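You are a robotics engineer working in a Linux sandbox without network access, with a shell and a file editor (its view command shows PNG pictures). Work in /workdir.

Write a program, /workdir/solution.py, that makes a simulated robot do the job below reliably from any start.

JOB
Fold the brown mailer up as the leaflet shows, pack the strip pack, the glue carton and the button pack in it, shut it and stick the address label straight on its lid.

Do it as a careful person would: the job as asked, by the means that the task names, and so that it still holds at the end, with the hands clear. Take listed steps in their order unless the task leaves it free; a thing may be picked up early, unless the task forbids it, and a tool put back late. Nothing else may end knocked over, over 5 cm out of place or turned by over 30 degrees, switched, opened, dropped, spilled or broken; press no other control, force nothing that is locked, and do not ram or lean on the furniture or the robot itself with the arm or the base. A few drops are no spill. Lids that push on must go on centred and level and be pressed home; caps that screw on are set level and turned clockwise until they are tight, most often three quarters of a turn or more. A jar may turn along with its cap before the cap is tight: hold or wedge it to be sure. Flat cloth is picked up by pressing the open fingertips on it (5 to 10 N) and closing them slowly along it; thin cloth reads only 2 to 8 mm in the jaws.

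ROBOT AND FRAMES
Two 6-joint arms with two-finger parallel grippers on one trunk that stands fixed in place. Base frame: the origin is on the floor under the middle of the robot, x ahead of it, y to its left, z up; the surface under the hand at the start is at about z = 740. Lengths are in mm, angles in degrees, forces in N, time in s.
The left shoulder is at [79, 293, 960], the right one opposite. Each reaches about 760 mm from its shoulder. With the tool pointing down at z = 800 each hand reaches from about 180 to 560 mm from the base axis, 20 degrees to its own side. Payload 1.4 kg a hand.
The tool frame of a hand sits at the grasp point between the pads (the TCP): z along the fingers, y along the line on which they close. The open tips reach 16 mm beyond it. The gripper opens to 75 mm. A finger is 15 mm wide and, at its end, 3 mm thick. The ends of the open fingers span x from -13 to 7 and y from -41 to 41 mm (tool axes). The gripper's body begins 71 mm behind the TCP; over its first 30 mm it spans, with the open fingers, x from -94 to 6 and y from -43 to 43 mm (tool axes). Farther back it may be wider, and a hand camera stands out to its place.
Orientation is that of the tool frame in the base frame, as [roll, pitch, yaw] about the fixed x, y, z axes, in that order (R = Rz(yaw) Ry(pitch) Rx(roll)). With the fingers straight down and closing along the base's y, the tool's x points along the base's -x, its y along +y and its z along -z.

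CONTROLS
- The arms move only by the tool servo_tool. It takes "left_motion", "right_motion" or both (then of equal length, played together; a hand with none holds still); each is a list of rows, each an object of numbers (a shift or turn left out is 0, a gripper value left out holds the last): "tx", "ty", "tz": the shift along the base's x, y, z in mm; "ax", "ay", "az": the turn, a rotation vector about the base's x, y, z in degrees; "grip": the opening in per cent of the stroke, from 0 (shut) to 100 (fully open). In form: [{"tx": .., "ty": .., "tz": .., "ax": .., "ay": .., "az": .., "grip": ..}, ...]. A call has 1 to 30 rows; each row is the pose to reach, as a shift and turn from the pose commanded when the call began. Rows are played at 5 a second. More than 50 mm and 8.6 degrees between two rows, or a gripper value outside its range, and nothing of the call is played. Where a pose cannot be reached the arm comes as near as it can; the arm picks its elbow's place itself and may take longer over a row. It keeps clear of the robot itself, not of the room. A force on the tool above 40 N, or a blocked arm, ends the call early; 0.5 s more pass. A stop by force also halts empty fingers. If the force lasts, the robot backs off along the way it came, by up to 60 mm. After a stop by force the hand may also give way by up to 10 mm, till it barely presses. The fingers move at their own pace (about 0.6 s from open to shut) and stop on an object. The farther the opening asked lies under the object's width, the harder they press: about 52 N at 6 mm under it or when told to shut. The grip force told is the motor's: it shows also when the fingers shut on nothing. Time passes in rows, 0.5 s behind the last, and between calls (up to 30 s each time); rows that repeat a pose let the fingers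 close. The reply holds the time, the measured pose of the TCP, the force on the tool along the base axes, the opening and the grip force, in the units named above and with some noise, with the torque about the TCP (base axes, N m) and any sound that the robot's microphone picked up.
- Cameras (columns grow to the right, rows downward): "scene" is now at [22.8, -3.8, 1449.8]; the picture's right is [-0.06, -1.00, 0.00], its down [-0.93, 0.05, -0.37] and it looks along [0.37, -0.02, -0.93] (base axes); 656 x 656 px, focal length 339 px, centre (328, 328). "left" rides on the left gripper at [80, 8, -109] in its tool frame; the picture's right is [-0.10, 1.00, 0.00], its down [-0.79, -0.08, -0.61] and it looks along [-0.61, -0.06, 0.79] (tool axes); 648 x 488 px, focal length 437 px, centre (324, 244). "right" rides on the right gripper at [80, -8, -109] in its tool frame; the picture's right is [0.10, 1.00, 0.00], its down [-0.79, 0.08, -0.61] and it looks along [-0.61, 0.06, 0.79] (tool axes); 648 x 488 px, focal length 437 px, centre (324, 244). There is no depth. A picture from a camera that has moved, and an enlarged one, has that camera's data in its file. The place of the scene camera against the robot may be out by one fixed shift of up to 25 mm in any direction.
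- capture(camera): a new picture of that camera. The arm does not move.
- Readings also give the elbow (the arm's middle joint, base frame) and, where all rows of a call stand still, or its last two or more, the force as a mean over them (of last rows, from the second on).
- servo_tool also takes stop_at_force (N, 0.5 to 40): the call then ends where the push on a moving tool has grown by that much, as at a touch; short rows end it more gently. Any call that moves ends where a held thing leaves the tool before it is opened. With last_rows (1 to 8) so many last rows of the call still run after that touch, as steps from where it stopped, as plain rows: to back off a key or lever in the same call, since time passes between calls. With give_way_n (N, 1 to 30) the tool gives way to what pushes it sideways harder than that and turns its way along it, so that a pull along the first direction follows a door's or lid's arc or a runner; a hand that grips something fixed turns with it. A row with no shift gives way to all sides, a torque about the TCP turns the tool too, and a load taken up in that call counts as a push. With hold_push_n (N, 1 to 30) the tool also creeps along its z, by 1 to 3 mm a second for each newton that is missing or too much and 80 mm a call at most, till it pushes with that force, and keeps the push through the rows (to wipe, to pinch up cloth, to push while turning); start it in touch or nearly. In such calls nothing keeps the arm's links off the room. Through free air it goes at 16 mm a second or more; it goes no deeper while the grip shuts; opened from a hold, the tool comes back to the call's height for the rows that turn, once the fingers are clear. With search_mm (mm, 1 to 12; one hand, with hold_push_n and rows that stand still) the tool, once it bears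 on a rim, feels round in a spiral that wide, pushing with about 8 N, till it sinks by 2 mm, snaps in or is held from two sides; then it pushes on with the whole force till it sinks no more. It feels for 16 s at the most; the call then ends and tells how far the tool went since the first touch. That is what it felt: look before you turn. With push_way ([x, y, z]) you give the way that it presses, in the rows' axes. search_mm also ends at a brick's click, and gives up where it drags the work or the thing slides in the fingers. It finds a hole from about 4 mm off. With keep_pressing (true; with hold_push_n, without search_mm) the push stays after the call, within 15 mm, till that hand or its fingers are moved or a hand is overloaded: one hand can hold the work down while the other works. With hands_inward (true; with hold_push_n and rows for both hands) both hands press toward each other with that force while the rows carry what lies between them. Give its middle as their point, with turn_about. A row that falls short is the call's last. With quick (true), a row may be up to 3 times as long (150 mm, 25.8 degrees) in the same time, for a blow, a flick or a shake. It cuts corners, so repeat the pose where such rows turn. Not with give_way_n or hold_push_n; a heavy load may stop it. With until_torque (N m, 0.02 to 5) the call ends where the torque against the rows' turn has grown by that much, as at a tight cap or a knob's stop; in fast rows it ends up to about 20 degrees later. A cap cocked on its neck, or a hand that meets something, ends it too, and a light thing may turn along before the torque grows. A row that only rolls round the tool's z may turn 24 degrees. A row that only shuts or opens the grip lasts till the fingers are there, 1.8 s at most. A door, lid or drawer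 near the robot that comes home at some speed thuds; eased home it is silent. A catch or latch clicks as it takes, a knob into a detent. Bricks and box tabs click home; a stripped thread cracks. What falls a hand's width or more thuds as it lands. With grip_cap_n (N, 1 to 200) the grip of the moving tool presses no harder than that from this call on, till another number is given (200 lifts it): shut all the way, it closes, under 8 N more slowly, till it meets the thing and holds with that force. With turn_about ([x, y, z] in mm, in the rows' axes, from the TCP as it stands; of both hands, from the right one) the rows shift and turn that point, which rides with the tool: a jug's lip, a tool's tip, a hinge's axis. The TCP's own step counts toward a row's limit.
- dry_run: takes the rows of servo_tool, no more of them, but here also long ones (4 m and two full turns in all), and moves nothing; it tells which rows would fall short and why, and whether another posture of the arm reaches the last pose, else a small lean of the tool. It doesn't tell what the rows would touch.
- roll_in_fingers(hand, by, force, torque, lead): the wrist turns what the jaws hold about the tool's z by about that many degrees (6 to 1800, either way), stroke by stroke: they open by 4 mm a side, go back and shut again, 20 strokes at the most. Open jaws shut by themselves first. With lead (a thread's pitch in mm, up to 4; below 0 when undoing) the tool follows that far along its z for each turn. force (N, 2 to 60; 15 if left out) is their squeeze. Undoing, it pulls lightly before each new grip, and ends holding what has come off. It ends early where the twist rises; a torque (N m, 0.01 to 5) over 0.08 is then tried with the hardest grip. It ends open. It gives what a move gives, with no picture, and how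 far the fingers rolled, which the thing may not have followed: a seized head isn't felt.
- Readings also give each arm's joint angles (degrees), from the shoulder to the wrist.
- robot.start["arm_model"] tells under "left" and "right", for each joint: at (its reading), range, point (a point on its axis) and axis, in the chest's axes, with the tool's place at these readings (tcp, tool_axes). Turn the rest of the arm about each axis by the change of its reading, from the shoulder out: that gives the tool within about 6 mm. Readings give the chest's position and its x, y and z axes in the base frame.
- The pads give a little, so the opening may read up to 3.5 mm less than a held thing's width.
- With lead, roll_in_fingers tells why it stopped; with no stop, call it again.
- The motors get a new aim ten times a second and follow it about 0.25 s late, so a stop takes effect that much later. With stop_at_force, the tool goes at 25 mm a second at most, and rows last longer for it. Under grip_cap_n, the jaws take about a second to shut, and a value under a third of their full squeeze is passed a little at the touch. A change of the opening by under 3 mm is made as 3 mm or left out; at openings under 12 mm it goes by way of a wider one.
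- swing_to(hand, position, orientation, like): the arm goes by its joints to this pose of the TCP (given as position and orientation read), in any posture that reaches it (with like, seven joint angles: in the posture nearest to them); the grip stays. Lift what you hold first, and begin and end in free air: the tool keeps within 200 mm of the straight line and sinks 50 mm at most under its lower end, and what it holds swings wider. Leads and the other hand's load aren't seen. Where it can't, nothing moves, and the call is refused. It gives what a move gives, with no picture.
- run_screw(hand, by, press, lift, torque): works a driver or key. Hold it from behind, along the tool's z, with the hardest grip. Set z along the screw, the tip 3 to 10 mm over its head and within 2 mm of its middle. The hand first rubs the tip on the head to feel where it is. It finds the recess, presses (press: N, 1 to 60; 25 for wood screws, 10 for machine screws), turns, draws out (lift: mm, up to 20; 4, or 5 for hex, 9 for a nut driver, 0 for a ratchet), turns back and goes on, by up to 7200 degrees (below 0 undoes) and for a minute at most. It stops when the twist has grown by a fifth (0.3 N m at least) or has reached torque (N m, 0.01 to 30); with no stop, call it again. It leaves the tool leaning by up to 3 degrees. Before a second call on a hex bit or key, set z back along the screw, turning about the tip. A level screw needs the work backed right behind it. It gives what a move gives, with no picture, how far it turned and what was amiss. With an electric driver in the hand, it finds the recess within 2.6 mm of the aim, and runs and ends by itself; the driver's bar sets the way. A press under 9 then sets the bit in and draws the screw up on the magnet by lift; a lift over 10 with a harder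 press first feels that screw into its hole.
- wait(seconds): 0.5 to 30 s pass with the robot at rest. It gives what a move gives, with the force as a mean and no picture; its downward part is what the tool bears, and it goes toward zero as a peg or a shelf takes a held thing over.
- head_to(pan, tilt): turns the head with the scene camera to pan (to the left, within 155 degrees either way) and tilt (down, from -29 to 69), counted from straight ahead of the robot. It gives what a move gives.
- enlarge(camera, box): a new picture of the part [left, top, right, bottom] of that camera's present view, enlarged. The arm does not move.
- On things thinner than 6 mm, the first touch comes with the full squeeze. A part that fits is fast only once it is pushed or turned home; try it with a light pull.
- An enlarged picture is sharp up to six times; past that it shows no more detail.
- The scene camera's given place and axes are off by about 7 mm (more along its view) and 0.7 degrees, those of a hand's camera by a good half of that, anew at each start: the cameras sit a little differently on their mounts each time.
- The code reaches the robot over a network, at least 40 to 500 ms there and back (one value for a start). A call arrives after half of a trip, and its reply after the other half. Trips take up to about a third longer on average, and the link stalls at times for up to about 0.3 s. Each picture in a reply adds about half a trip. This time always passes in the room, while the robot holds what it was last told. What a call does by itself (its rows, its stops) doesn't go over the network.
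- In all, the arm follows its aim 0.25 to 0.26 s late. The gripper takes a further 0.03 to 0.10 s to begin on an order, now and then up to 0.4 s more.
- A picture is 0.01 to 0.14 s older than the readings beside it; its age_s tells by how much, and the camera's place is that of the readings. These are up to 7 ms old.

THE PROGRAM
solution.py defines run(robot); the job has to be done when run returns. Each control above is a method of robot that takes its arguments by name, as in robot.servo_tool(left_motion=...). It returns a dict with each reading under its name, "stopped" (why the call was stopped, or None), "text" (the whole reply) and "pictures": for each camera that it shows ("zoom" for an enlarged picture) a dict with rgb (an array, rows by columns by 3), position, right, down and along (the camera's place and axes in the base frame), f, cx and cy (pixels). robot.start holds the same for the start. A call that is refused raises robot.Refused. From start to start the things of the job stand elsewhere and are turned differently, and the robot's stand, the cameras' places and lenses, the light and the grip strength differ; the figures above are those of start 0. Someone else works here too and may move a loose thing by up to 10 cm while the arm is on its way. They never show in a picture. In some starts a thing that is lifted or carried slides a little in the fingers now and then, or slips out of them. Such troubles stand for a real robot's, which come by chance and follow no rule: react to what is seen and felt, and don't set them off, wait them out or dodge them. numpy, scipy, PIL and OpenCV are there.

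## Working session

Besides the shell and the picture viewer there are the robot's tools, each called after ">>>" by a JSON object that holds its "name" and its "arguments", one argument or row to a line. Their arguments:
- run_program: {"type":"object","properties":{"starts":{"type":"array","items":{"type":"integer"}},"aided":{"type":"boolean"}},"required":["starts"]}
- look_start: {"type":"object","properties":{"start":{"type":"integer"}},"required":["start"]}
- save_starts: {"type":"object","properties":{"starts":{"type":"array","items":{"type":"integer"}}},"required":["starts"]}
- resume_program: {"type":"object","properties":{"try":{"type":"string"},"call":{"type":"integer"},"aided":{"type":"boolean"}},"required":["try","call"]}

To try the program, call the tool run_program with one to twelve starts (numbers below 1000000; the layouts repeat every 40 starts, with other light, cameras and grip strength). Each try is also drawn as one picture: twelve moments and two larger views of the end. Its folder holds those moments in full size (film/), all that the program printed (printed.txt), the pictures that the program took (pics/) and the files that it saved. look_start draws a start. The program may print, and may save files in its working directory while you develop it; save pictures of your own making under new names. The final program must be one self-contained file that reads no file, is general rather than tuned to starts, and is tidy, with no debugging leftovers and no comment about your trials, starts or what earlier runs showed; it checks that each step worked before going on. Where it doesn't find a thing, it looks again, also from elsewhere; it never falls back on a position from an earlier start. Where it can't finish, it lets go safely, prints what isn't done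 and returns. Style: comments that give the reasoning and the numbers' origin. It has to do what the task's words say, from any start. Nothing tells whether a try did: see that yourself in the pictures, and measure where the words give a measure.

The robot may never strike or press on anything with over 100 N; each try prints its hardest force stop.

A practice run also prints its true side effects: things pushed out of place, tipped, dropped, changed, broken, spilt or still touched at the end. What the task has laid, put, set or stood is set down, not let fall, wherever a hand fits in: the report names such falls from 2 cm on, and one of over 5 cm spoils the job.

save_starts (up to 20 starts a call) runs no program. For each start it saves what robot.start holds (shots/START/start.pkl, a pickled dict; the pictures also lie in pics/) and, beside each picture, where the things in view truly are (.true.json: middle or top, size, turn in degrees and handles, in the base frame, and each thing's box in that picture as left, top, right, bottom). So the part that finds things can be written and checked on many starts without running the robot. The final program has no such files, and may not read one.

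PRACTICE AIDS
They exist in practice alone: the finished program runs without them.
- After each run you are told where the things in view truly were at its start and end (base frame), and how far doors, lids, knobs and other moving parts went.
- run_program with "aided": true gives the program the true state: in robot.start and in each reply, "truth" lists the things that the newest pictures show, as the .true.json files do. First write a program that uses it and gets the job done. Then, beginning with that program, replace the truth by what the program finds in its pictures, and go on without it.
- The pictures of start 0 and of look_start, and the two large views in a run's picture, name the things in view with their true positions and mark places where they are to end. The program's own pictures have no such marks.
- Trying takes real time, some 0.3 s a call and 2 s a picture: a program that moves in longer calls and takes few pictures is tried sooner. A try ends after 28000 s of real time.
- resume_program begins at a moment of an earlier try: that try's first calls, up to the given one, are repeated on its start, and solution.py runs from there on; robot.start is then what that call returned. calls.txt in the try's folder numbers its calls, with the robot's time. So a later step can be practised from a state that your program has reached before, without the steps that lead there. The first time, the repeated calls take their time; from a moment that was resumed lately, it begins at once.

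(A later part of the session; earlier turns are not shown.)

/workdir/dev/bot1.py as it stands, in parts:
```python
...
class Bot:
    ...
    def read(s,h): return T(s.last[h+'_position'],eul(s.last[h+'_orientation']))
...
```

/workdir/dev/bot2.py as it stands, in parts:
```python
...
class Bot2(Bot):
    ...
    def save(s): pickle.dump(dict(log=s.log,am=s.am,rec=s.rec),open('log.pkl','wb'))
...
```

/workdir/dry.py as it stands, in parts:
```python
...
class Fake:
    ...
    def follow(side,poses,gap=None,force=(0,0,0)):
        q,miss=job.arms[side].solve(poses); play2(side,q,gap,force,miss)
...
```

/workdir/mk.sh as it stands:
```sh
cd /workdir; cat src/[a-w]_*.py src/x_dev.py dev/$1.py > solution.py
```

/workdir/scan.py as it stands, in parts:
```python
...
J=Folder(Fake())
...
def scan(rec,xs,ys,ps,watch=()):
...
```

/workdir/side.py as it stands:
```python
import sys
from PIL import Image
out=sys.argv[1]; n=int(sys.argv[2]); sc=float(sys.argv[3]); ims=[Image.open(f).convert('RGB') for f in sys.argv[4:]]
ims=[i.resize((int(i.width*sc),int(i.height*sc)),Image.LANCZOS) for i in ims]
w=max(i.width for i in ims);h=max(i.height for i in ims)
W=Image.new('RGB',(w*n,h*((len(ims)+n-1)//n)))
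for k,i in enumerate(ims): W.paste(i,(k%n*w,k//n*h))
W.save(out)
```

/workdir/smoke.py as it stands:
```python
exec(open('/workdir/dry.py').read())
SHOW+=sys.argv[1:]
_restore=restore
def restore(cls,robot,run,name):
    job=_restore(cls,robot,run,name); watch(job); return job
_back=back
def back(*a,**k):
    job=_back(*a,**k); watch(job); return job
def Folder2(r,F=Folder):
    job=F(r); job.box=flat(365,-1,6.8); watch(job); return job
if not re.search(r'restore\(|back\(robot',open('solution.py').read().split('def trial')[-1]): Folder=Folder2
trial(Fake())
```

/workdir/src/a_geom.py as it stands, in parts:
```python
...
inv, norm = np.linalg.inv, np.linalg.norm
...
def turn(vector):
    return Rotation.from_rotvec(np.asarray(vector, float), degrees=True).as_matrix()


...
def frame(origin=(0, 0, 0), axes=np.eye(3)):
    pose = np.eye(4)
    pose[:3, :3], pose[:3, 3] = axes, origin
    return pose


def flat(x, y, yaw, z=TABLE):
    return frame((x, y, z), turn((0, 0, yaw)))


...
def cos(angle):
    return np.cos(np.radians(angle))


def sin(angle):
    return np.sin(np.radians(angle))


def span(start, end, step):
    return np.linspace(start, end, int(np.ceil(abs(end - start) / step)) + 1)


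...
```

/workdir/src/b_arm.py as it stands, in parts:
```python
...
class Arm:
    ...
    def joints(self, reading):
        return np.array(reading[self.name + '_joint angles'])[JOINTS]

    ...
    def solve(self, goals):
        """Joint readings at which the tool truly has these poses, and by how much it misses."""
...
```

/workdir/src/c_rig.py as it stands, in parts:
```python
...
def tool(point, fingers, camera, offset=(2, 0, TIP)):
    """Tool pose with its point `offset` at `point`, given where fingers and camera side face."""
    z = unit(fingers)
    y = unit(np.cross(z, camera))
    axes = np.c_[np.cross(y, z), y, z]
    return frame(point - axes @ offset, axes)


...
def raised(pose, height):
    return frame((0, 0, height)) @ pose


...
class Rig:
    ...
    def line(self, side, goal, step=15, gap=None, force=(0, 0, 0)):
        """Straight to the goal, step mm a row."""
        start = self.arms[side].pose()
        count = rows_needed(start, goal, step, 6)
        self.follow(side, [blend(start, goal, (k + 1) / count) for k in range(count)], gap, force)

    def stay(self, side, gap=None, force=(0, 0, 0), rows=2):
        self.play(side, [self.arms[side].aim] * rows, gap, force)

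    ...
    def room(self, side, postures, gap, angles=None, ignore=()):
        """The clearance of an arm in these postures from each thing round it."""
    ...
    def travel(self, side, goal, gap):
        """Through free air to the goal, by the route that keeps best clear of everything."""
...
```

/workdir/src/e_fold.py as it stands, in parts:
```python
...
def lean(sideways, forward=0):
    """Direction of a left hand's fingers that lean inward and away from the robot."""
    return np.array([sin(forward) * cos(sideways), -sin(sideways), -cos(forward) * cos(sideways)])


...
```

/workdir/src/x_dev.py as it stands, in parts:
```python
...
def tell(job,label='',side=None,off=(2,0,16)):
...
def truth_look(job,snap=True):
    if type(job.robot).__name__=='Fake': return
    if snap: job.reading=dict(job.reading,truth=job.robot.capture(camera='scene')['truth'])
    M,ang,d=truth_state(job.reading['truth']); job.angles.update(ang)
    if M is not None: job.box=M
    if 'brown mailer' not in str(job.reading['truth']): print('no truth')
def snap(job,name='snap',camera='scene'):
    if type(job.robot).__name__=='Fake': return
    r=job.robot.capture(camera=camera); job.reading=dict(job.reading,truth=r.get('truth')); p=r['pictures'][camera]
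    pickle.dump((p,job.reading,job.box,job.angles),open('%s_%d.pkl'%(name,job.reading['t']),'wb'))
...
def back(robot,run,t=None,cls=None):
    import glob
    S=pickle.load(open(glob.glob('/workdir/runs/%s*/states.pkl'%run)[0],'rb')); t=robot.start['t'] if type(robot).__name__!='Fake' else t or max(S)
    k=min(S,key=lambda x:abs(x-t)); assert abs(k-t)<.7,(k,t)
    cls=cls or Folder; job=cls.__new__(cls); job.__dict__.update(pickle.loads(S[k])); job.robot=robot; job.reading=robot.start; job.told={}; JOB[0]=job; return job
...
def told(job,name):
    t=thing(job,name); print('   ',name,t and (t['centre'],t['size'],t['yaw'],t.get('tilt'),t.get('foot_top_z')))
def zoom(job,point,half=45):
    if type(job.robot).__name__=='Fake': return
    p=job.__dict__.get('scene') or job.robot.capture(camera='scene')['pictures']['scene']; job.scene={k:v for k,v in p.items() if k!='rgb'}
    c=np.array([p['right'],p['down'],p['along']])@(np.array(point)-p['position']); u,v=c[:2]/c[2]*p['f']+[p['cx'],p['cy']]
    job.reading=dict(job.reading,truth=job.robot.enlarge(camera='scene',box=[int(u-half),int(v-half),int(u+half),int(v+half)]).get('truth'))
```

View /workdir/v/m.png

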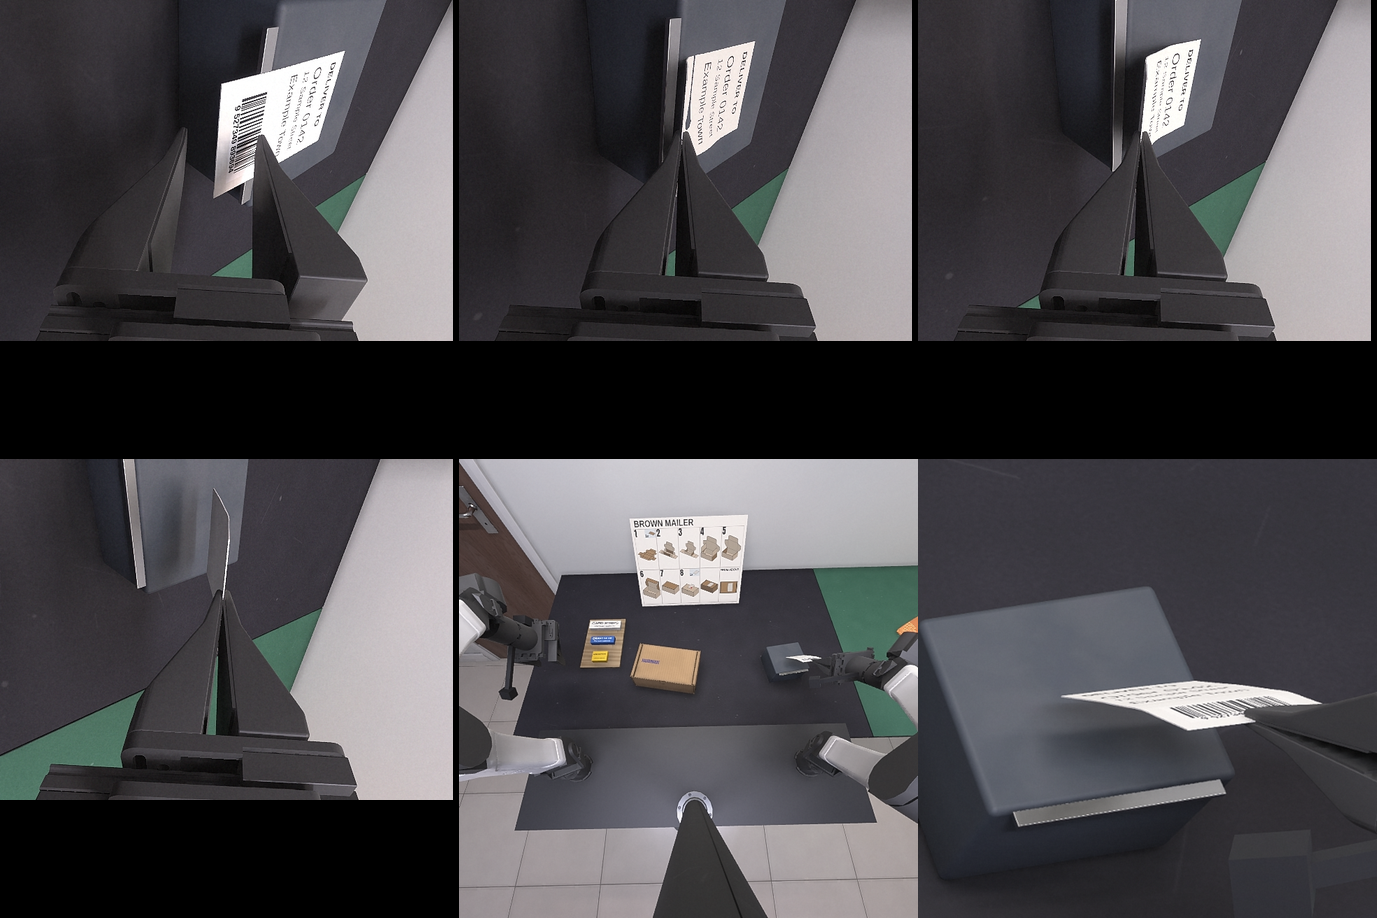

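```bash
cd /workdir && cat > t2.py <<'E'
exec(open('/workdir/dry.py').read()); import glob
S=pickle.load(open(glob.glob('runs/063*/states.pkl')[0],'rb'))
for f in sorted(glob.glob('runs/063*/[abcd]_*.pkl')):
    p,rd,_,_=pickle.load(open(f,'rb')); st=pickle.loads(S[min(S,key=lambda t:abs(t-rd['t']))]); A=st['arms'][-1]
    print(rd['t'],A.aim,A.joints(rd)-A.aim,A.ordered-A.aim,rd['right_force'])
print(sorted(S))
E
python3 t2.py; tail -12 runs/063*/calls.txt
```

```text
830.2 [-41.6  -3.3 163.6 -18.2  56.1  52.6] [-0.3  1.3  1.2 -0.1 -0.1 -0.6] [ 0.4  1.4  1.1 -1.1  1.1  1. ] [-3.2, -1.6, 4.9]
832.6 [-41.6  -3.3 163.6 -18.2  56.1  52.6] [-1.1 -0.4  1.3 -3.4 -4.3  0.7] [ 0.4  1.4  1.1 -1.1  1.1  1. ] [-13.2, 0.2, 15.3]
835.4 [-41.5 -13.  160.2  -5.   56.1  52.7] [-0.1  0.3  0.1 -0.5 -0.2  0.6] [ 0.4 -1.4 -1.1  1.1  1.1  1. ] [-0.2, -0.6, -6.2]
838.4 [-41.4 -25.7 148.8  19.2  56.2  52.8] [ 0.1 -0.6  0.6 -0.8 -0.   0.8] [ 0.4 -1.4 -1.1  1.1  1.1  1. ] [-0.5, -0.5, -4.7]
[822.2, 828.4, 830.2, 832.6, 835.4, 838.4]
387 822.2 s capture
388 828.4 s servo_tool
389 830.2 s servo_tool
390 830.5 s capture
391 832.6 s servo_tool
392 832.9 s capture
393 835.4 s servo_tool
394 835.7 s capture
395 838.4 s servo_tool
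396 838.7 s capture
397 839.1 s capture
398 839.5 s enlarge
```

```bash
cd /workdir; cat > dev/f1.py <<'E'
def trial(robot):
    job=back(robot,'063'); s=-1; lam=48; truth_look(job)
    lab=job.box@flat(1,-20,0,74)
    def at(a,up=0):
        r=81+5*a/55
        return lab@tool((50-r*cos(a),0,r*sin(a)+up),lean(0,lam),(0,1,0))
    job.travel(s,at(55,30),None or 0); tell(job,'above',s); snap(job,'a','right'); told(job,'address label')
    job.line(s,at(55),5); tell(job,'touch',s); told(job,'address label')
    job.follow(s,[at(a) for a in span(55,30,4)]); tell(job,'30',s); snap(job,'b','right'); told(job,'address label')
    job.follow(s,[at(a) for a in span(30,7,4)]); tell(job,'7',s); snap(job,'c','right'); told(job,'address label')
    job.stay(s,gap=12,rows=3); tell(job,'open',s); snap(job,'d','right'); told(job,'address label')
    job.line(s,lab@frame((-30,0,4))@inv(lab)@at(7),4); tell(job,'out',s); snap(job,'e','right'); told(job,'address label')
    zoom(job,lab[:3,3])
E
sh mk.sh f1; python3 smoke.py
```

```text
Traceback (most recent call last):
  File "/workdir/smoke.py", line 12, in <module>
    trial(Fake())
    ~~~~~^^^^^^^^
  File "<string>", line 932, in trial
  File "<string>", line 433, in travel
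sol.Failed: the right arm cannot reach its work
```

```bash
cd /workdir && cat > t2.py <<'E'
exec(open('/workdir/scan.py').read())
A=J.arms[-1]
for cam in (1,-1):
 for psi in (-10,10,30):
  print('cam',cam,'psi',psi)
  for x in (380,440,500):
    out=[]
    for y in (-160,-80,0,80,160):
        lab=flat(x,y,psi)@flat(1,-20,0,74)
        L=np.arange(20,91,3); P=[lab@tool(p,lean(0,l),(0,cam,0)) for p in ((0,0,100),(-35,0,8),(-60,0,12)) for l in L]
        q,m=A.solve(P); ok=((m<1)&(J.room(-1,q,30)['plate']>15)).reshape(3,-1).all(0); out.append('%d-%d'%(L[ok].min(),L[ok].max()) if ok.any() else '-')
    print(x,*['%7s'%o for o in out])
E
python3 t2.py
```

```text
cam 1 psi -10
380       -       -       -       -       -
440       -       -       -       -       -
500   47-65   71-71       -       -       -
cam 1 psi 10
380   20-41   20-50       -       -       -
440   20-59   20-59   50-62       -       -
500   20-68   20-68   20-74   56-80   65-89
cam 1 psi 30
380   20-53   20-56   20-59   20-59   20-62
440   20-68   20-65   20-68   20-71   20-80
500   20-74   20-71   20-74   20-77   29-83
cam -1 psi -10
380   20-50   20-50   20-50   20-50       -
440   20-65   20-68   20-71   29-71   65-71
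500   20-77   20-83   20-89   41-86   74-83
cam -1 psi 10
380   20-47   20-47   20-47   20-47   29-47
440   20-59   20-62   20-62   20-65   38-65
500   20-65   20-71   20-77   29-80   47-80
cam -1 psi 30
380   20-44   20-50   20-50   20-50   20-50
440   20-59   20-59   20-62   20-62   29-65
500   20-68   20-71   20-74   23-80   35-89
```

```bash
cd /workdir && sed -i 's/lab=job.box@flat(1,-20,0,74)/lab=job.box@flat(1,-20,40,74)/' dev/f1.py && sh mk.sh f1; python3 smoke.py | grep -v None; tail -1 runs/063*/calls.txt
```

```text
398 839.5 s enlarge
```

>>> {"name": "resume_program", "arguments": {
  "try": "063_start36",
  "call": 398,
  "aided": true
}}

```text
start 36: the program ran to its end; ended at 840 s after 0 calls; force stops 0; side effects: ml label is still touched; picture: runs/064_start36/film.png
truly, at the start (base frame, mm): brown mailer middle [365.0, -1.0, 741.0], turned -83.0 degrees; strip pack middle [617.0, 342.0, 757.0], turned -90.0 degrees; brown mailer inside top [369.0, 0.0, 743.0], turned -83.0 degrees; glue carton middle [542.0, 343.0, 757.0], turned -90.0 degrees; button pack middle [467.0, 343.0, 757.0], turned -90.0 degrees; address label middle [374.0, -343.0, 815.0], turned -82.0 degrees; brown mailer right front ear middle [280.0, -147.0, 741.0], turned to -0.0 degrees (shut 90.0, open 0.0); brown mailer right outer wall middle [382.0, -145.0, 741.0], turned to 0.0 degrees (shut 90.0, open 0.0); brown mailer front wall middle [263.0, -13.0, 741.0], turned to 0.0 degrees (shut 90.0, open 0.0); brown mailer right wall top middle [387.0, -184.0, 741.0], turned to 0.0 degrees (shut 90.0, open 0.0); brown mailer right inner wall middle [391.0, -223.0, 741.0], turned to 0.0 degrees (shut 90.0, open 0.0); brown mailer right back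 ear middle [482.0, -123.0, 741.0], turned to 0.0 degrees (shut 90.0, open 0.0); brown mailer back wall middle [467.0, 11.0, 741.0], turned to -0.0 degrees (shut 90.0, open 0.0); brown mailer left front ear middle [248.0, 121.0, 741.0], turned to -0.0 degrees (shut 90.0, open 0.0); label feeder middle [406.0, -338.0, 777.0], turned -82.0 degrees; brown mailer left outer wall middle [348.0, 143.0, 741.0], turned to 0.0 degrees (shut 90.0, open 0.0)
truly, at the end (base frame, mm): brown mailer middle [397.0, 84.0, 741.0], turned -100.0 degrees; strip pack middle [617.0, 342.0, 757.0], turned -90.0 degrees; glue carton middle [542.0, 343.0, 757.0], turned -90.0 degrees; button pack middle [467.0, 343.0, 757.0], turned -90.0 degrees; address label middle [362.0, -349.0, 885.0], turned -84.0 degrees; label feeder middle [406.0, -338.0, 777.0], turned -82.0 degrees; brown mailer left wall top middle [415.0, 187.0, 815.0], turned to 79.8 degrees (shut 90.0, open 0.0); brown mailer left front ear middle [379.0, 194.0, 777.0], turned to 89.6 degrees (shut 90.0, open 0.0); brown mailer left outer wall middle [416.0, 190.0, 778.0], turned to 89.7 degrees (shut 90.0, open 0.0); brown mailer left inner wall middle [415.0, 183.0, 780.0], turned to 99.6 degrees (shut 90.0, open 0.0); brown mailer left lid wing middle [414.0, 174.0, 785.0], turned to 99.8 degrees (shut 90.0, open 0.0); order picking board middle [542.0, 343.0, 744.0], turned -90.0 degrees; brown mailer front wall middle [331.0, 95.0, 778.0], turned to 89.3 degrees (shut 90.0, open 0.0); brown mailer lid middle [397.0, 83.0, 812.0], turned to 91.5 degrees (shut 90.0, open 0.0); brown mailer right wall top middle [378.0, -20.0, 815.0], turned to 80.7 degrees (shut 90.0, open 0.0); brown mailer right outer wall middle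 [377.0, -23.0, 778.0], turned to 89.7 degrees (shut 90.0, open 0.0)
truly, parts that move: brown mailer right front ear turns from 90 (shut) to 0 (open) degrees: -0 at the start, -0 to -0 on the way, -0 at the end; brown mailer right outer wall turns from 90 (shut) to 0 (open) degrees: 0 at the start, 0 to 89.7 on the way, 89.7 at the end; brown mailer front wall turns from 90 (shut) to 0 (open) degrees: 0 at the start, 0 to 89.3 on the way, 89.3 at the end; brown mailer right wall top turns from 90 (shut) to 0 (open) degrees: 0 at the start, 0 to 80.7 on the way, 80.7 at the end; brown mailer right inner wall turns from 90 (shut) to 0 (open) degrees: 0 at the start, 0 to 0 on the way, 0 at the end; brown mailer right back ear turns from 90 (shut) to 0 (open) degrees: 0 at the start, 0 to 0 on the way, 0 at the end; brown mailer back wall turns from 90 (shut) to 0 (open) degrees: -0 at the start, -0 to -0 on the way, -0 at the end; brown mailer left front ear turns from 90 (shut) to 0 (open) degrees: -0 at the start, -0 to 89.6 on the way, 89.6 at the end
FAILED AssertionError((838.4, 839.5)) [927, 902]
```

```bash
cd /workdir && sed -i 's/    k=min(S,key=lambda x:abs(x-t)); assert abs(k-t)<.7,(k,t)/    k=max(x for x in S if x<t+.2); assert t-k<2.5,(k,t)/' src/x_dev.py && sh mk.sh f1; python3 smoke.py | grep -v None
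```

```text
(no output)
```

>>> {"name": "resume_program", "arguments": {
  "try": "063_start36",
  "call": 398,
  "aided": true
}}

```text
start 36: the program ran to its end; ended at 858 s after 13 calls; force stops 0; side effects: none; picture: runs/065_start36/film.png
truly, at the start (base frame, mm): brown mailer middle [365.0, -1.0, 741.0], turned -83.0 degrees; strip pack middle [617.0, 342.0, 757.0], turned -90.0 degrees; brown mailer inside top [369.0, 0.0, 743.0], turned -83.0 degrees; glue carton middle [542.0, 343.0, 757.0], turned -90.0 degrees; button pack middle [467.0, 343.0, 757.0], turned -90.0 degrees; address label middle [374.0, -343.0, 815.0], turned -82.0 degrees; brown mailer right front ear middle [280.0, -147.0, 741.0], turned to -0.0 degrees (shut 90.0, open 0.0); brown mailer right outer wall middle [382.0, -145.0, 741.0], turned to 0.0 degrees (shut 90.0, open 0.0); brown mailer front wall middle [263.0, -13.0, 741.0], turned to 0.0 degrees (shut 90.0, open 0.0); brown mailer right wall top middle [387.0, -184.0, 741.0], turned to 0.0 degrees (shut 90.0, open 0.0); brown mailer right inner wall middle [391.0, -223.0, 741.0], turned to 0.0 degrees (shut 90.0, open 0.0); brown mailer right back ear middle [482.0, -123.0, 741.0], turned to 0.0 degrees (shut 90.0, open 0.0); brown mailer back wall middle [467.0, 11.0, 741.0], turned to -0.0 degrees (shut 90.0, open 0.0); brown mailer left front ear middle [248.0, 121.0, 741.0], turned to -0.0 degrees (shut 90.0, open 0.0); label feeder middle [406.0, -338.0, 777.0], turned -82.0 degrees; brown mailer left outer wall middle [348.0, 143.0, 741.0], turned to 0.0 degrees (shut 90.0, open 0.0)
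truly, at the end (base frame, mm): brown mailer middle [397.0, 84.0, 741.0], turned -100.0 degrees; strip pack middle [617.0, 342.0, 757.0], turned -90.0 degrees; glue carton middle [542.0, 343.0, 757.0], turned -90.0 degrees; button pack middle [467.0, 343.0, 757.0], turned -90.0 degrees; address label middle [403.0, 63.0, 814.0], turned -62.0 degrees; brown mailer right wall top middle [379.0, -20.0, 815.0], turned to 80.7 degrees (shut 90.0, open 0.0); brown mailer right front ear middle [343.0, -13.0, 777.0], turned to 89.6 degrees (shut 90.0, open 0.0); brown mailer right lid wing middle [382.0, -7.0, 785.0], turned to 99.9 degrees (shut 90.0, open 0.0); brown mailer right inner wall middle [379.0, -16.0, 780.0], turned to 98.6 degrees (shut 90.0, open 0.0); brown mailer right outer wall middle [378.0, -23.0, 778.0], turned to 89.7 degrees (shut 90.0, open 0.0); brown mailer lid middle [398.0, 83.0, 812.0], turned to 91.5 degrees (shut 90.0, open 0.0); brown mailer front wall middle [332.0, 96.0, 778.0], turned to 89.3 degrees (shut 90.0, open 0.0); brown mailer tuck flap middle [335.0, 95.0, 777.0], turned to 88.1 degrees (shut 90.0, open 0.0); brown mailer back wall middle [463.0, 72.0, 778.0], turned to 90.6 degrees (shut 90.0, open 0.0); brown mailer left lid wing middle [415.0, 174.0, 785.0], turned to 99.8 degrees (shut 90.0, open 0.0); brown mailer left wall top middle [416.0, 187.0, 815.0], turned to 79.8 degrees (shut 90.0, open 0.0)
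truly, parts that move: brown mailer right front ear turns from 90 (shut) to 0 (open) degrees: -0 at the start, -0 to 89.6 on the way, 89.6 at the end; brown mailer right outer wall turns from 90 (shut) to 0 (open) degrees: 0 at the start, 0 to 89.7 on the way, 89.7 at the end; brown mailer front wall turns from 90 (shut) to 0 (open) degrees: 0 at the start, 0 to 89.3 on the way, 89.3 at the end; brown mailer right wall top turns from 90 (shut) to 0 (open) degrees: 0 at the start, 0 to 80.7 on the way, 80.7 at the end; brown mailer right inner wall turns from 90 (shut) to 0 (open) degrees: 0 at the start, 0 to 98.6 on the way, 98.6 at the end; brown mailer right back ear turns from 90 (shut) to 0 (open) degrees: 0 at the start, 0 to 0 on the way, 0 at the end; brown mailer back wall turns from 90 (shut) to 0 (open) degrees: -0 at the start, -0 to 90.6 on the way, 90.6 at the end; brown mailer left front ear turns from 90 (shut) to 0 (open) degrees: -0 at the start, -0 to 89.6 on the way, 89.6 at the end
845 above [-8.5 -1.3 -7.9] box[396.6  83.6 -10.3   0. ] lid=92 Rtop=81 front=89 Rout=90 back=91 Ltop=80 Lwin=100 Linn=100 Lfe=90 Lout=90
    address label ([412.0, 77.0, 879.0], [62.0, 100.0, 0.0], -61.0, 50, [841.0, 917.0])
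847 touch [-4.4 -0.3 -5.6] Rwin=100 tuck=88 Rinn=99
    address label ([415.0, 79.0, 852.0], [62.0, 100.0, 0.0], -61.0, 48, [815.0, 889.0])
850 30 [-0.4 -3.1 -5.2]
    address label ([409.0, 68.0, 838.0], [62.0, 100.0, 0.0], -62.0, 26, [815.0, 861.0])
852 7 [ 1.6 -0.1  2.5] box[398.1  84.9 -10.3   0. ] Rfe=90
    address label ([406.0, 66.0, 825.0], [62.0, 100.0, 0.0], -62.0, 2, [813.0, 836.0])
854 open [ 1.7 -0.3  1.1]
    address label ([405.0, 65.0, 823.0], [62.0, 100.0, 0.0], -62.0, 1, [814.0, 831.0])
857 out [-1.4 -1.3 -3.6] box[397.3  83.7 -10.1   0. ]
    address label ([403.0, 63.0, 814.0], [62.0, 100.0, 0.0], -62.0, 2, [812.0, 817.0])
```

```bash
cd /workdir && P=$(ls runs/065*/pics/*.png | tail -6); echo $P; python3 side.py v/m.png 3 0.7 $P
```

```text
runs/065_start36/pics/481_right.png runs/065_start36/pics/484_right.png runs/065_start36/pics/486_right.png runs/065_start36/pics/488_right.png runs/065_start36/pics/490_right.png runs/065_start36/pics/491_zoom.png
```

View /workdir/v/m.png

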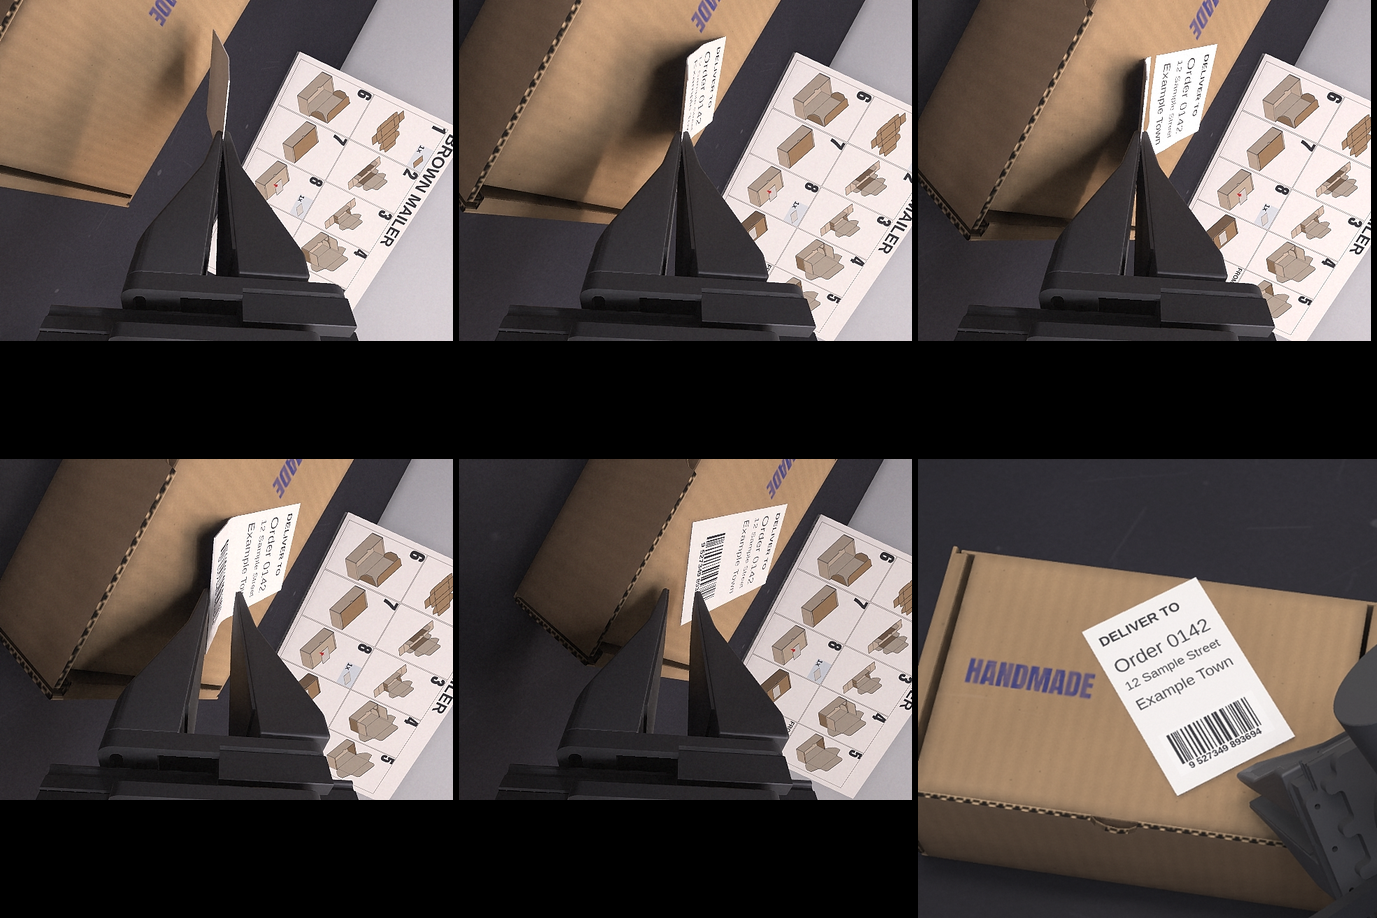

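```bash
cd /workdir; cat > t2.py <<'E'
exec(open('/workdir/scan.py').read()); import lay
A=J.arms[1]
for st in range(40):
    d=lay.lay(st); g=d.get('glue carton'); b=d.get('order picking board'); out=[]
    for n in ('strip pack','glue carton','button pack'):
        t=d.get(n)
        if not t: out.append('%-28s'%'?'); continue
        P=flat(*t['centre'][:2],t['yaw'],753); r=np.hypot(P[0,3]-60,P[1,3]-300); az=np.degrees(np.arctan2(P[1,3]-300,P[0,3]-60))
        G=[(tl,ro,c) for tl in range(-60,61,4) for ro in range(-60,61,10) for c in (1,-1)]
        ps=[P@tool((0,0,0),turn((tl,0,0))@turn((0,ro,0))@(0,0,-1),(c,0,0)) for tl,ro,c in G]
        q,m=A.solve(ps+[raised(p,30) for p in ps]); ok=(m<1).reshape(2,-1).all(0)
        best=min([(abs(g_[0]),abs(g_[1])) for g_,o in zip(G,ok) if o] or [(99,99)])
        out.append('r%3d rel%4d tilt%3d roll%3d |'%(r,(t['yaw']-az+90)%180-90,*best))
    print('%2d'%st,*out,b and b['size'] if st==0 else '',flush=True)
E
timeout 550 python3 t2.py
```

```text
 0 r498 rel -47 tilt  0 roll  0 | r446 rel -40 tilt  0 roll  0 | r401 rel -32 tilt  0 roll  0 | [150.0, 230.0, 9.0]
 1 r488 rel -47 tilt  0 roll  0 | r546 rel -52 tilt  0 roll 20 | r607 rel -56 tilt  0 roll 40 | 
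 2 r366 rel -25 tilt  0 roll  0 | r340 rel -14 tilt  0 roll  0 | r329 rel  -1 tilt  0 roll  0 | 
 3 r397 rel  51 tilt  0 roll  0 | r457 rel  56 tilt  0 roll  0 | r522 rel  61 tilt  0 roll  0 | 
 4 r471 rel  76 tilt  0 roll  0 | r544 rel  78 tilt  0 roll 20 | r618 rel  80 tilt 20 roll  0 | 
 5 r388 rel -19 tilt  0 roll  0 | r369 rel  -8 tilt  0 roll  0 | r365 rel   3 tilt  0 roll  0 | 
 6 r402 rel  19 tilt  0 roll  0 | r384 rel   8 tilt  0 roll  0 | r381 rel  -2 tilt  0 roll  0 | 
 7 r622 rel -60 tilt  0 roll 60 | r558 rel -57 tilt  0 roll 20 | r498 rel -52 tilt  0 roll  0 | 
 8 r281 rel -64 tilt  0 roll  0 | r350 rel -69 tilt  0 roll  0 | r422 rel -72 tilt  0 roll  0 | 
 9 r598 rel -45 tilt  0 roll 40 | r547 rel -39 tilt  0 roll 20 | r503 rel -33 tilt  0 roll 10 | 
10 r298 rel -63 tilt  0 roll  0 | r367 rel -68 tilt  0 roll  0 | r438 rel -72 tilt  0 roll  0 | 
11 r460 rel -50 tilt  0 roll  0 | r405 rel -44 tilt  0 roll  0 | r357 rel -35 tilt  0 roll  0 | 
12 r469 rel  86 tilt  0 roll  0 | r544 rel  86 tilt  4 roll  0 | r619 rel  87 tilt 20 roll  0 | 
13 r345 rel  34 tilt  0 roll  0 | r392 rel  43 tilt  0 roll  0 | r447 rel  50 tilt  0 roll  0 | 
14 r602 rel -59 tilt  0 roll 50 | r539 rel -55 tilt  0 roll 20 | r480 rel -50 tilt  0 roll  0 | 
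15 r614 rel -68 tilt  8 roll 50 | r545 rel -65 tilt  0 roll  0 | r477 rel -61 tilt  0 roll  0 | 
16 r654 rel -19 tilt  0 roll 40 | r633 rel -13 tilt  0 roll 40 | r620 rel  -6 tilt  0 roll 30 | 
17 r584 rel -17 tilt  0 roll 30 | r566 rel  -9 tilt  0 roll 20 | r559 rel  -2 tilt  0 roll 20 | 
18 r474 rel -62 tilt  0 roll  0 | r541 rel -65 tilt  0 roll  0 | r611 rel -68 tilt  8 roll 50 | 
19 r500 rel -52 tilt  0 roll  0 | r562 rel -57 tilt  0 roll 20 | r627 rel -61 tilt  4 roll 60 | 
20 r616 rel  65 tilt  4 roll 60 | r549 rel  61 tilt  0 roll  0 | r484 rel  57 tilt  0 roll  0 | 
21 r605 rel  88 tilt 20 roll  0 | r529 rel  88 tilt  0 roll  0 | r455 rel  88 tilt  0 roll  0 | 
22 r595 rel -28 tilt  0 roll 30 | r564 rel -22 tilt  0 roll 20 | r541 rel -14 tilt  0 roll 20 | 
23 r531 rel -18 tilt  0 roll 20 | r557 rel -25 tilt  0 roll 20 | r593 rel -31 tilt  0 roll 30 | 
24 r654 rel -15 tilt  0 roll 40 | r638 rel  -8 tilt  0 roll 40 | r631 rel  -2 tilt  0 roll 40 | 
25 r449 rel   5 tilt  0 roll  0 | r463 rel  14 tilt  0 roll  0 | r487 rel  23 tilt  0 roll  0 | 
26 r475 rel -70 tilt  0 roll  0 | r405 rel -67 tilt  0 roll  0 | r337 rel -62 tilt  0 roll  0 | 
27 r402 rel -58 tilt  0 roll  0 | r467 rel -63 tilt  0 roll  0 | r536 rel -66 tilt  0 roll  0 | 
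28 r464 rel -87 tilt  0 roll  0 | r389 rel -86 tilt  0 roll  0 | r314 rel -86 tilt  0 roll  0 | 
29 r394 rel -54 tilt  0 roll  0 | r457 rel -60 tilt  0 roll  0 | r524 rel -64 tilt  0 roll  0 | 
30 r601 rel  76 tilt 12 roll 20 | r529 rel  74 tilt  0 roll  0 | r458 rel  71 tilt  0 roll  0 | 
31 r381 rel -69 tilt  0 roll  0 | r452 rel -73 tilt  0 roll  0 | r525 rel -75 tilt  0 roll  0 | 
32 r489 rel  78 tilt  0 roll  0 | r416 rel  76 tilt  0 roll  0 | r344 rel  73 tilt  0 roll  0 | 
33 r380 rel  89 tilt  0 roll  0 | r455 rel  89 tilt  0 roll  0 | r530 rel  89 tilt  0 roll 10 | 
34 r561 rel -44 tilt  0 roll 20 | r511 rel -38 tilt  0 roll 10 | r469 rel -31 tilt  0 roll  0 | 
35 r353 rel -73 tilt  0 roll  0 | r425 rel -76 tilt  0 roll  0 | r498 rel -78 tilt  0 roll  0 | 
36 r558 rel  85 tilt  8 roll  0 | r483 rel  84 tilt  0 roll  0 | r409 rel  83 tilt  0 roll  0 | 
37 r586 rel  -7 tilt  0 roll 30 | r600 rel -14 tilt  0 roll 30 | ?                            
38 r672 rel -41 tilt  0 roll 60 | r625 rel -36 tilt  0 roll 40 | r584 rel -30 tilt  0 roll 30 | 
39 r443 rel  89 tilt  0 roll  0 | r518 rel  89 tilt  0 roll  0 | r593 rel  89 tilt 16 roll  0 | 
```

```bash
cd /workdir
cat fit0.py fit1.py fit2.py; cat dev/e2.py | head -30
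```

```text
import sys; sys.path.insert(0,'dev')
from kin import *
import cv2
from scipy.optimize import least_squares
from scipy.ndimage import map_coordinates
np.set_printoptions(precision=1,suppress=True,linewidth=200)
HALF=[(-128,0),(-129.5,5.5),(-133.5,9.5),(-139,11),(-139,105),(-137.5,105),(-134.5,142),(-121.5,166),(-73,166),(-69.5,163),(-68,163),(-68,181.3),(-64.2,181.3),(-61.3,258),(61.3,258),(64.2,181.3),(68,181.3),(68,163),(69.5,163),(73,166),(121.5,166),(134.5,142),(137.5,105),(139.6,105),(139.6,97.6),(142,97.6),(143.5,108),(148,119),(157,131),(172,145),(195,161.5),(240,161.5),(263,97.6),(269.1,97.6),(269.1,93),(315,93),(326,90),(334,82),(336.5,71),(336.5,0)]
def outline(H=HALF):
    H=np.array(H,float); return np.vstack([H,(H[1:-1]*[1,-1])[::-1]])
SL=[np.array([(a*21.5,b*99.2),(a*49,b*99.2),(a*49,b*103.6),(a*21.5,b*103.6)]) for a in(1,-1) for b in (1,-1)]
def samples(poly,hole=False,step=4):
    P=[];N=[];I=[]
    area=np.sum(poly[:,0]*np.roll(poly[:,1],-1)-poly[:,1]*np.roll(poly[:,0],-1))
    for i,(a,b) in enumerate(zip(poly,np.roll(poly,-1,0))):
        L=np.linalg.norm(b-a)
        if L<4.2: continue
        d=(b-a)/L; n=np.array([d[1],-d[0]])*np.sign(area)*(-1 if hole else 1); k=max(1,int(L/step))
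        for t in (np.arange(k)+.5)/k: P.append(a+t*(b-a)); N.append(n); I.append((i,t))
    return np.array(P),np.array(N),np.array(I)
def brown(rgb):
    x=cv2.GaussianBlur(rgb.astype('f'),(0,0),.7); return x[...,0]-x[...,2]+.15*x[...,0]
def proj(C,p,P):
    X=(P-C[:3,3])@C[:3,:3]; return X[:,:2]/np.maximum(X[:,2:],1)*p['f']+[p['cx'],p['cy']],X[:,2]
def pert(C,x): return C@T(x[:3],rv(x[3:]))
ALL=[samples(outline())]+[samples(s,True) for s in SL]
P2=np.vstack([a[0] for a in ALL]); N2=np.vstack([a[1] for a in ALL])
P3=np.c_[P2,np.full(len(P2),2.8)]; N3=np.c_[N2,np.zeros(len(P2))]
def fit(p,C,ranges=(45,30,20,12,6,4,3)):
    B=brown(p['rgb']); H,W=B.shape; C0=C; x=np.zeros(6)
    for r in ranges:
        C=pert(C0,x); uv,z=proj(C,p,P3); t=proj(C,p,P3+np.cross(N3,[0,0,1]))[0]-uv; n=np.c_[t[:,1],-t[:,0]]; n/=np.linalg.norm(n,axis=1)[:,None]+1e-9
        n*=np.sign(np.sum(n*(proj(C,p,P3+N3)[0]-uv),1))[:,None]
        ok=(z>40)&(uv[:,0]>3)&(uv[:,0]<W-3)&(uv[:,1]>3)&(uv[:,1]<H-3)
        if 'mask' in p: ok&=~p['mask'][np.clip(uv[:,1].astype(int),0,H-1),np.clip(uv[:,0].astype(int),0,W-1)]
        s=np.arange(-r,r+.1,.5); Q=uv[:,None]+s[None,:,None]*n[:,None]-.5
        V=map_coordinates(B,[Q[...,1],Q[...,0]],order=1,mode='nearest'); G=V[:,:-2]-V[:,2:]
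        if 'mask' in p: G=G*(map_coordinates(p['mask'].astype('f'),[Q[:,1:-1,1],Q[:,1:-1,0]],order=0,mode='nearest')<.5)
        k=np.clip(np.argmax(np.minimum(G,25)*(1-.3*np.abs(s[1:-1])/r)+G*.01,1),1,G.shape[1]-2); i=np.arange(len(k))
        for _ in range(3): k=np.clip(k+(G[i,k+1]>G[i,k])*1-(G[i,k-1]>G[i,k])*1,1,G.shape[1]-2)
        g=G[i,k]; d=s[1:-1][k]+.5*np.clip((G[i,k-1]-G[i,k+1])/(2*(G[i,k-1]-2*g+G[i,k+1])-1e-6),-1,1)
        ok&=g>8; tgt=uv+d[:,None]*n
        if ok.sum()<30: return None
        f=lambda x: np.r_[np.sum((proj(pert(C0,x),p,P3[ok])[0]-tgt[ok])*n[ok],1),x*np.array([.1]*3+[.3]*3)*r/10]
        o=least_squares(f,x,loss='cauchy',f_scale=r/5); x=o.x
    res=f(x)[:-6]; J=o.jac[:-6]
    return dict(C=pert(C0,x),res=res,ok=ok,tgt=tgt,n=n,inl=np.mean(abs(res)<1),cov=np.linalg.inv(J.T@J+1e-6*np.eye(6)))
if __name__=='__main__':
    D=pickle.load(open(sys.argv[1]+'/log.pkl','rb')); M=T([365,-1,740],Rz(7))
    out=[]
    for h in SIDES:
      for op in (0,1):
        L=[l for l in D['log'] if l['cam']==h and (l['read'][h+'_finger_gap']>30)==op]
        mx=np.max([brown(l['pic']['rgb']) for l in L],0); m=cv2.dilate((mx<35).astype('u1'),np.ones((7,7)))>0
        m[:165]=0; m[400:]=1
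        for l in L: l['pic']['mask']=m
    for k,l in enumerate(D['log']):
        C0=inv(M)@camT(l['pic']); best=None
        for d in ([0,0,0],[3,0,0],[-3,0,0],[0,3,0],[0,-3,0]):
            o=fit(l['pic'],pert(C0,np.r_[0,0,0,d]))
            if o and (best is None or o['inl']*o['ok'].sum()>best['inl']*best['ok'].sum()): best=o
        l['fit']=o=best
        if o: print(k,l['cam'],o['ok'].sum(),round(o['inl'],2),o['C'][:3,3]-C0[:3,3],rvec(o['C'][:3,:3]@C0[:3,:3].T),np.sqrt(np.diag(o['cov'])).max().round(1))
    pickle.dump(D,open('v/cal36.pkl','wb'))
from fit0 import *
import fit0
D=pickle.load(open('v/cal36.pkl','rb')); L=[l for l in D['log'] if l['fit']]
# residual per outline edge in mm, split by whether the side face is visible
IDX=np.vstack([np.c_[a[2][:,0]+100*k,a[2][:,1]] for k,a in enumerate(ALL)]); n=len(outline())
rows=[]
for l in L:
    o=l['fit'];p=l['pic'];C=o['C'];ok=o['ok']
    d=np.c_[(o['tgt'][ok]-[p['cx'],p['cy']])/p['f'],np.ones(ok.sum())]@C[:3,:3].T
    X=C[:3,3]+d*((2.8-C[2,3])/d[:,2])[:,None]; e=np.sum((X-P3[ok])*N3[ok],1)
    vis=np.sum((C[:3,3]-P3[ok])*N3[ok],1)/(C[2,3])
    rows.append(np.c_[IDX[ok],e,vis])
R=np.vstack(rows); R=R[abs(R[:,2])<3]
for lo,hi in ((-2,-1),(-1,-.5),(-.5,0),(0,.5),(.5,1),(1,2)):
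    m=(R[:,3]>lo)&(R[:,3]<hi); print(lo,hi,m.sum(),np.median(R[m&(R[:,0]<100),2]).round(2),np.median(R[m&(R[:,0]>=100),2]).round(2))
for i in range(len(HALF)-1):
    a=R[R[:,0]==i]; b=R[R[:,0]==n-1-i].copy(); b[:,1]=1-b[:,1]; a=np.vstack([a,b])
    if len(a)>5: print(i,HALF[i],HALF[i+1],len(a),np.round([np.median(a[m,2]) for m in (a[:,1]<=.5,a[:,1]>=.5)],2).tolist())
for j in range(4):
    a=R[(R[:,0]>=100)&(R[:,0]%100==j)]; print('slot',j,np.median(a[:,2]).round(2))
from fit0 import *
np.set_printoptions(precision=2,suppress=True,linewidth=200)
D=pickle.load(open('v/cal36.pkl','rb')); 
ch={h:Chain(D['start']['arm_model'][h]) for h in SIDES}
L=[l for l in D['log'] if l['fit'] and l['cam'] in SIDES]
def grav(c,q):
    # gravity torques (Nm) with rough link masses
    M,P,A=c.fk(q,True); pts=[(1,1.2,(P[1]+P[2])/2),(2,.9,(P[2]+P[3])/2),(3,.45,P[4]),(4,.4,P[5]),(5,.75,M[:3,:3]@[-35,0,-100]+M[:3,3])]
    t=np.zeros(6)
    for j,m,x in pts:
        for i in range(j+1): t[i]+=np.cross((x-P[i])/1000,[0,0,-9.81*m])@A[i]
    return t
for l in L:
    h=l['cam'];r=l['read']; l['q']=q=np.array(r[h+'_joint angles'])[J6]; l['M']=T(r[h+'_position'],eul(r[h+'_orientation'])); l['F']=ch[h].fk(q); l['g']=grav(ch[h],q)
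    l['Cr']=camT(l['pic']); l['TC']=inv(l['M'])@l['Cr']
    J=ch[h].jac(q)[1]; l['tau']=J[:3].T@r[h+'_force']*180/np.pi/1000+J[3:].T@r[h+'_ft_torque']
    l['W']=np.linalg.cholesky(np.linalg.inv(l['fit']['cov']+np.diag([.3]*3+[.01]*3))).T
for h in SIDES: print(h,np.mean([l['TC'] for l in L if l['cam']==h],0)[:3].round(4).tolist(),np.std([l['TC'][:3,3] for l in L if l['cam']==h],0))
TC={h:[l['TC'] for l in L if l['cam']==h][3] for h in SIDES}
def model(x,use,show=False):
    Mm=T([365+x[0],-1+x[1],740+x[2]],Rz(6.8+x[3])); res=[];E=[]
    for l in L:
        h=l['cam']; y=x[4+36*SIDES.index(h):][:36].reshape(6,6)*np.array(use)[:,None]
        dq=y[0]+y[2]*l['g']+y[3]*np.tanh(l['g']/.1)+y[4]*np.tanh(l['tau']/[.5,.5,.5,.1,.1,.1])
        B=T([60,300*(1 if h=='left' else -1),920]); Bx=B@T(y[5,:3],rv(y[5,3:]))@inv(B)
        Tt=Bx@ch[h].fk(l['q']+dq)@inv(l['F'])@l['M']
        C=inv(Mm)@pert(Tt@TC[h],y[1]); d=inv(l['fit']['C'])@C; e=np.r_[d[:3,3],rvec(d[:3,:3])]
        res.append(l['W']@e); tip=inv(TC[h])@[0,0,16,1]; E.append(np.r_[(C@tip-l['fit']['C']@tip)[:3],e[3:]])
    if show: return np.array(E)
    sig=np.r_[.3,.3,.1,.1,np.tile(np.r_[[3]*6,[3]*3,[.5]*3,[.5]*6,[1]*6,[1]*6,[5]*3,[1]*3],2)]
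    return np.r_[np.concatenate(res),x/sig]
good=np.array([np.sqrt(np.diag(l['fit']['cov'])).max()<1.6 for l in L])


def gn(f,x,it=3):
    for _ in range(it):
        r=f(x); J=np.array([(f(x+1e-3*e)-r)/1e-3 for e in np.eye(len(x))]).T; x=x-np.linalg.lstsq(J,r,rcond=None)[0]
    return x,.5*np.sum(f(x)**2)
for use in ([1,1,0,0,0,1],[1,1,1,0,0,0],[1,1,1,0,0,1],[1,1,1,1,0,1],[1,1,1,1,1,1]):
    x,c=gn(lambda x:model(x,use),np.zeros(76),2); E=model(x,use,True)
    print(use,'cost',round(c),'rms',np.sqrt(np.mean(E[good]**2,0)),x[:4])
    if use[2]: print(np.hstack([x[4:40].reshape(6,6),x[40:].reshape(6,6)])[np.array(use)>0])
x,c=gn(lambda x:model(x,[1,1,1,0,0,1]),np.zeros(76),2)
pickle.dump({h:x[4+36*i:][:36].reshape(6,6)[[0,1,2,5]] for i,h in enumerate(SIDES)},open('v/par36.pkl','wb'))
def run(robot):
    b=Bot(robot,PAR); h='left'
    b.jgo('right',T([250,-450,960],DOWN))
    R=Rz(-45)@DOWN
    b.jgo(h,T([330,80,800],R),grip=0)
    for st in (40,15,5,2):
        for d in ([40,0,0],[0,0,0],[0,40,0],[0,0,0],[0,0,40],[0,0,0]):
            b.go(h,T(np.add([330,80,800],d),R),step=st); a=b.off(h); f=b.last[h+'_force']
            b.go(h,b.goal(h),hold=3); print(st,d,a,f,'hold',b.off(h),b.last[h+'_force'])
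    def shot():
        p=robot.start['pictures']['scene']; X=(b.pose(h)@[-20,0,-50,1])[:3]-p['position']; z=X@p['along']; u=X@p['right']/z*p['f']+p['cx']; v=X@p['down']/z*p['f']+p['cy']
        b.zoom([int(u-65),int(v-65),int(u+65),int(v+65)])
    # tool pointing to -y (horizontal), rolled so that y or x faces the head camera
    for g in (0,40):
      for roll in (0,90):
        Z=np.array([0,-1.,0]); v=np.array([-.48,0,.88]); X=v if roll==0 else np.cross(Z,v)
        for sg in (1,-1):
            try:
                b.jgo(h,T([330,-20,880],np.c_[X*sg,np.cross(Z,X*sg),Z]),grip=g); b.go(h,b.goal(h),hold=3); shot(); break
            except RuntimeError as e: print(e)
    b.save()
```

```bash
cd /workdir && python3 - <<'E'
from PIL import Image
import glob
W=Image.new('RGB',(8*200,5*170))
for s in range(40):
    im=Image.open(f'shots/{s}/pics/000_scene.png').convert('RGB').crop((40,40,616,530)).resize((200,170),Image.LANCZOS); W.paste(im,(s%8*200,s//8*170))
W.save('v/m.png')
E
```

```text
(no output)
```

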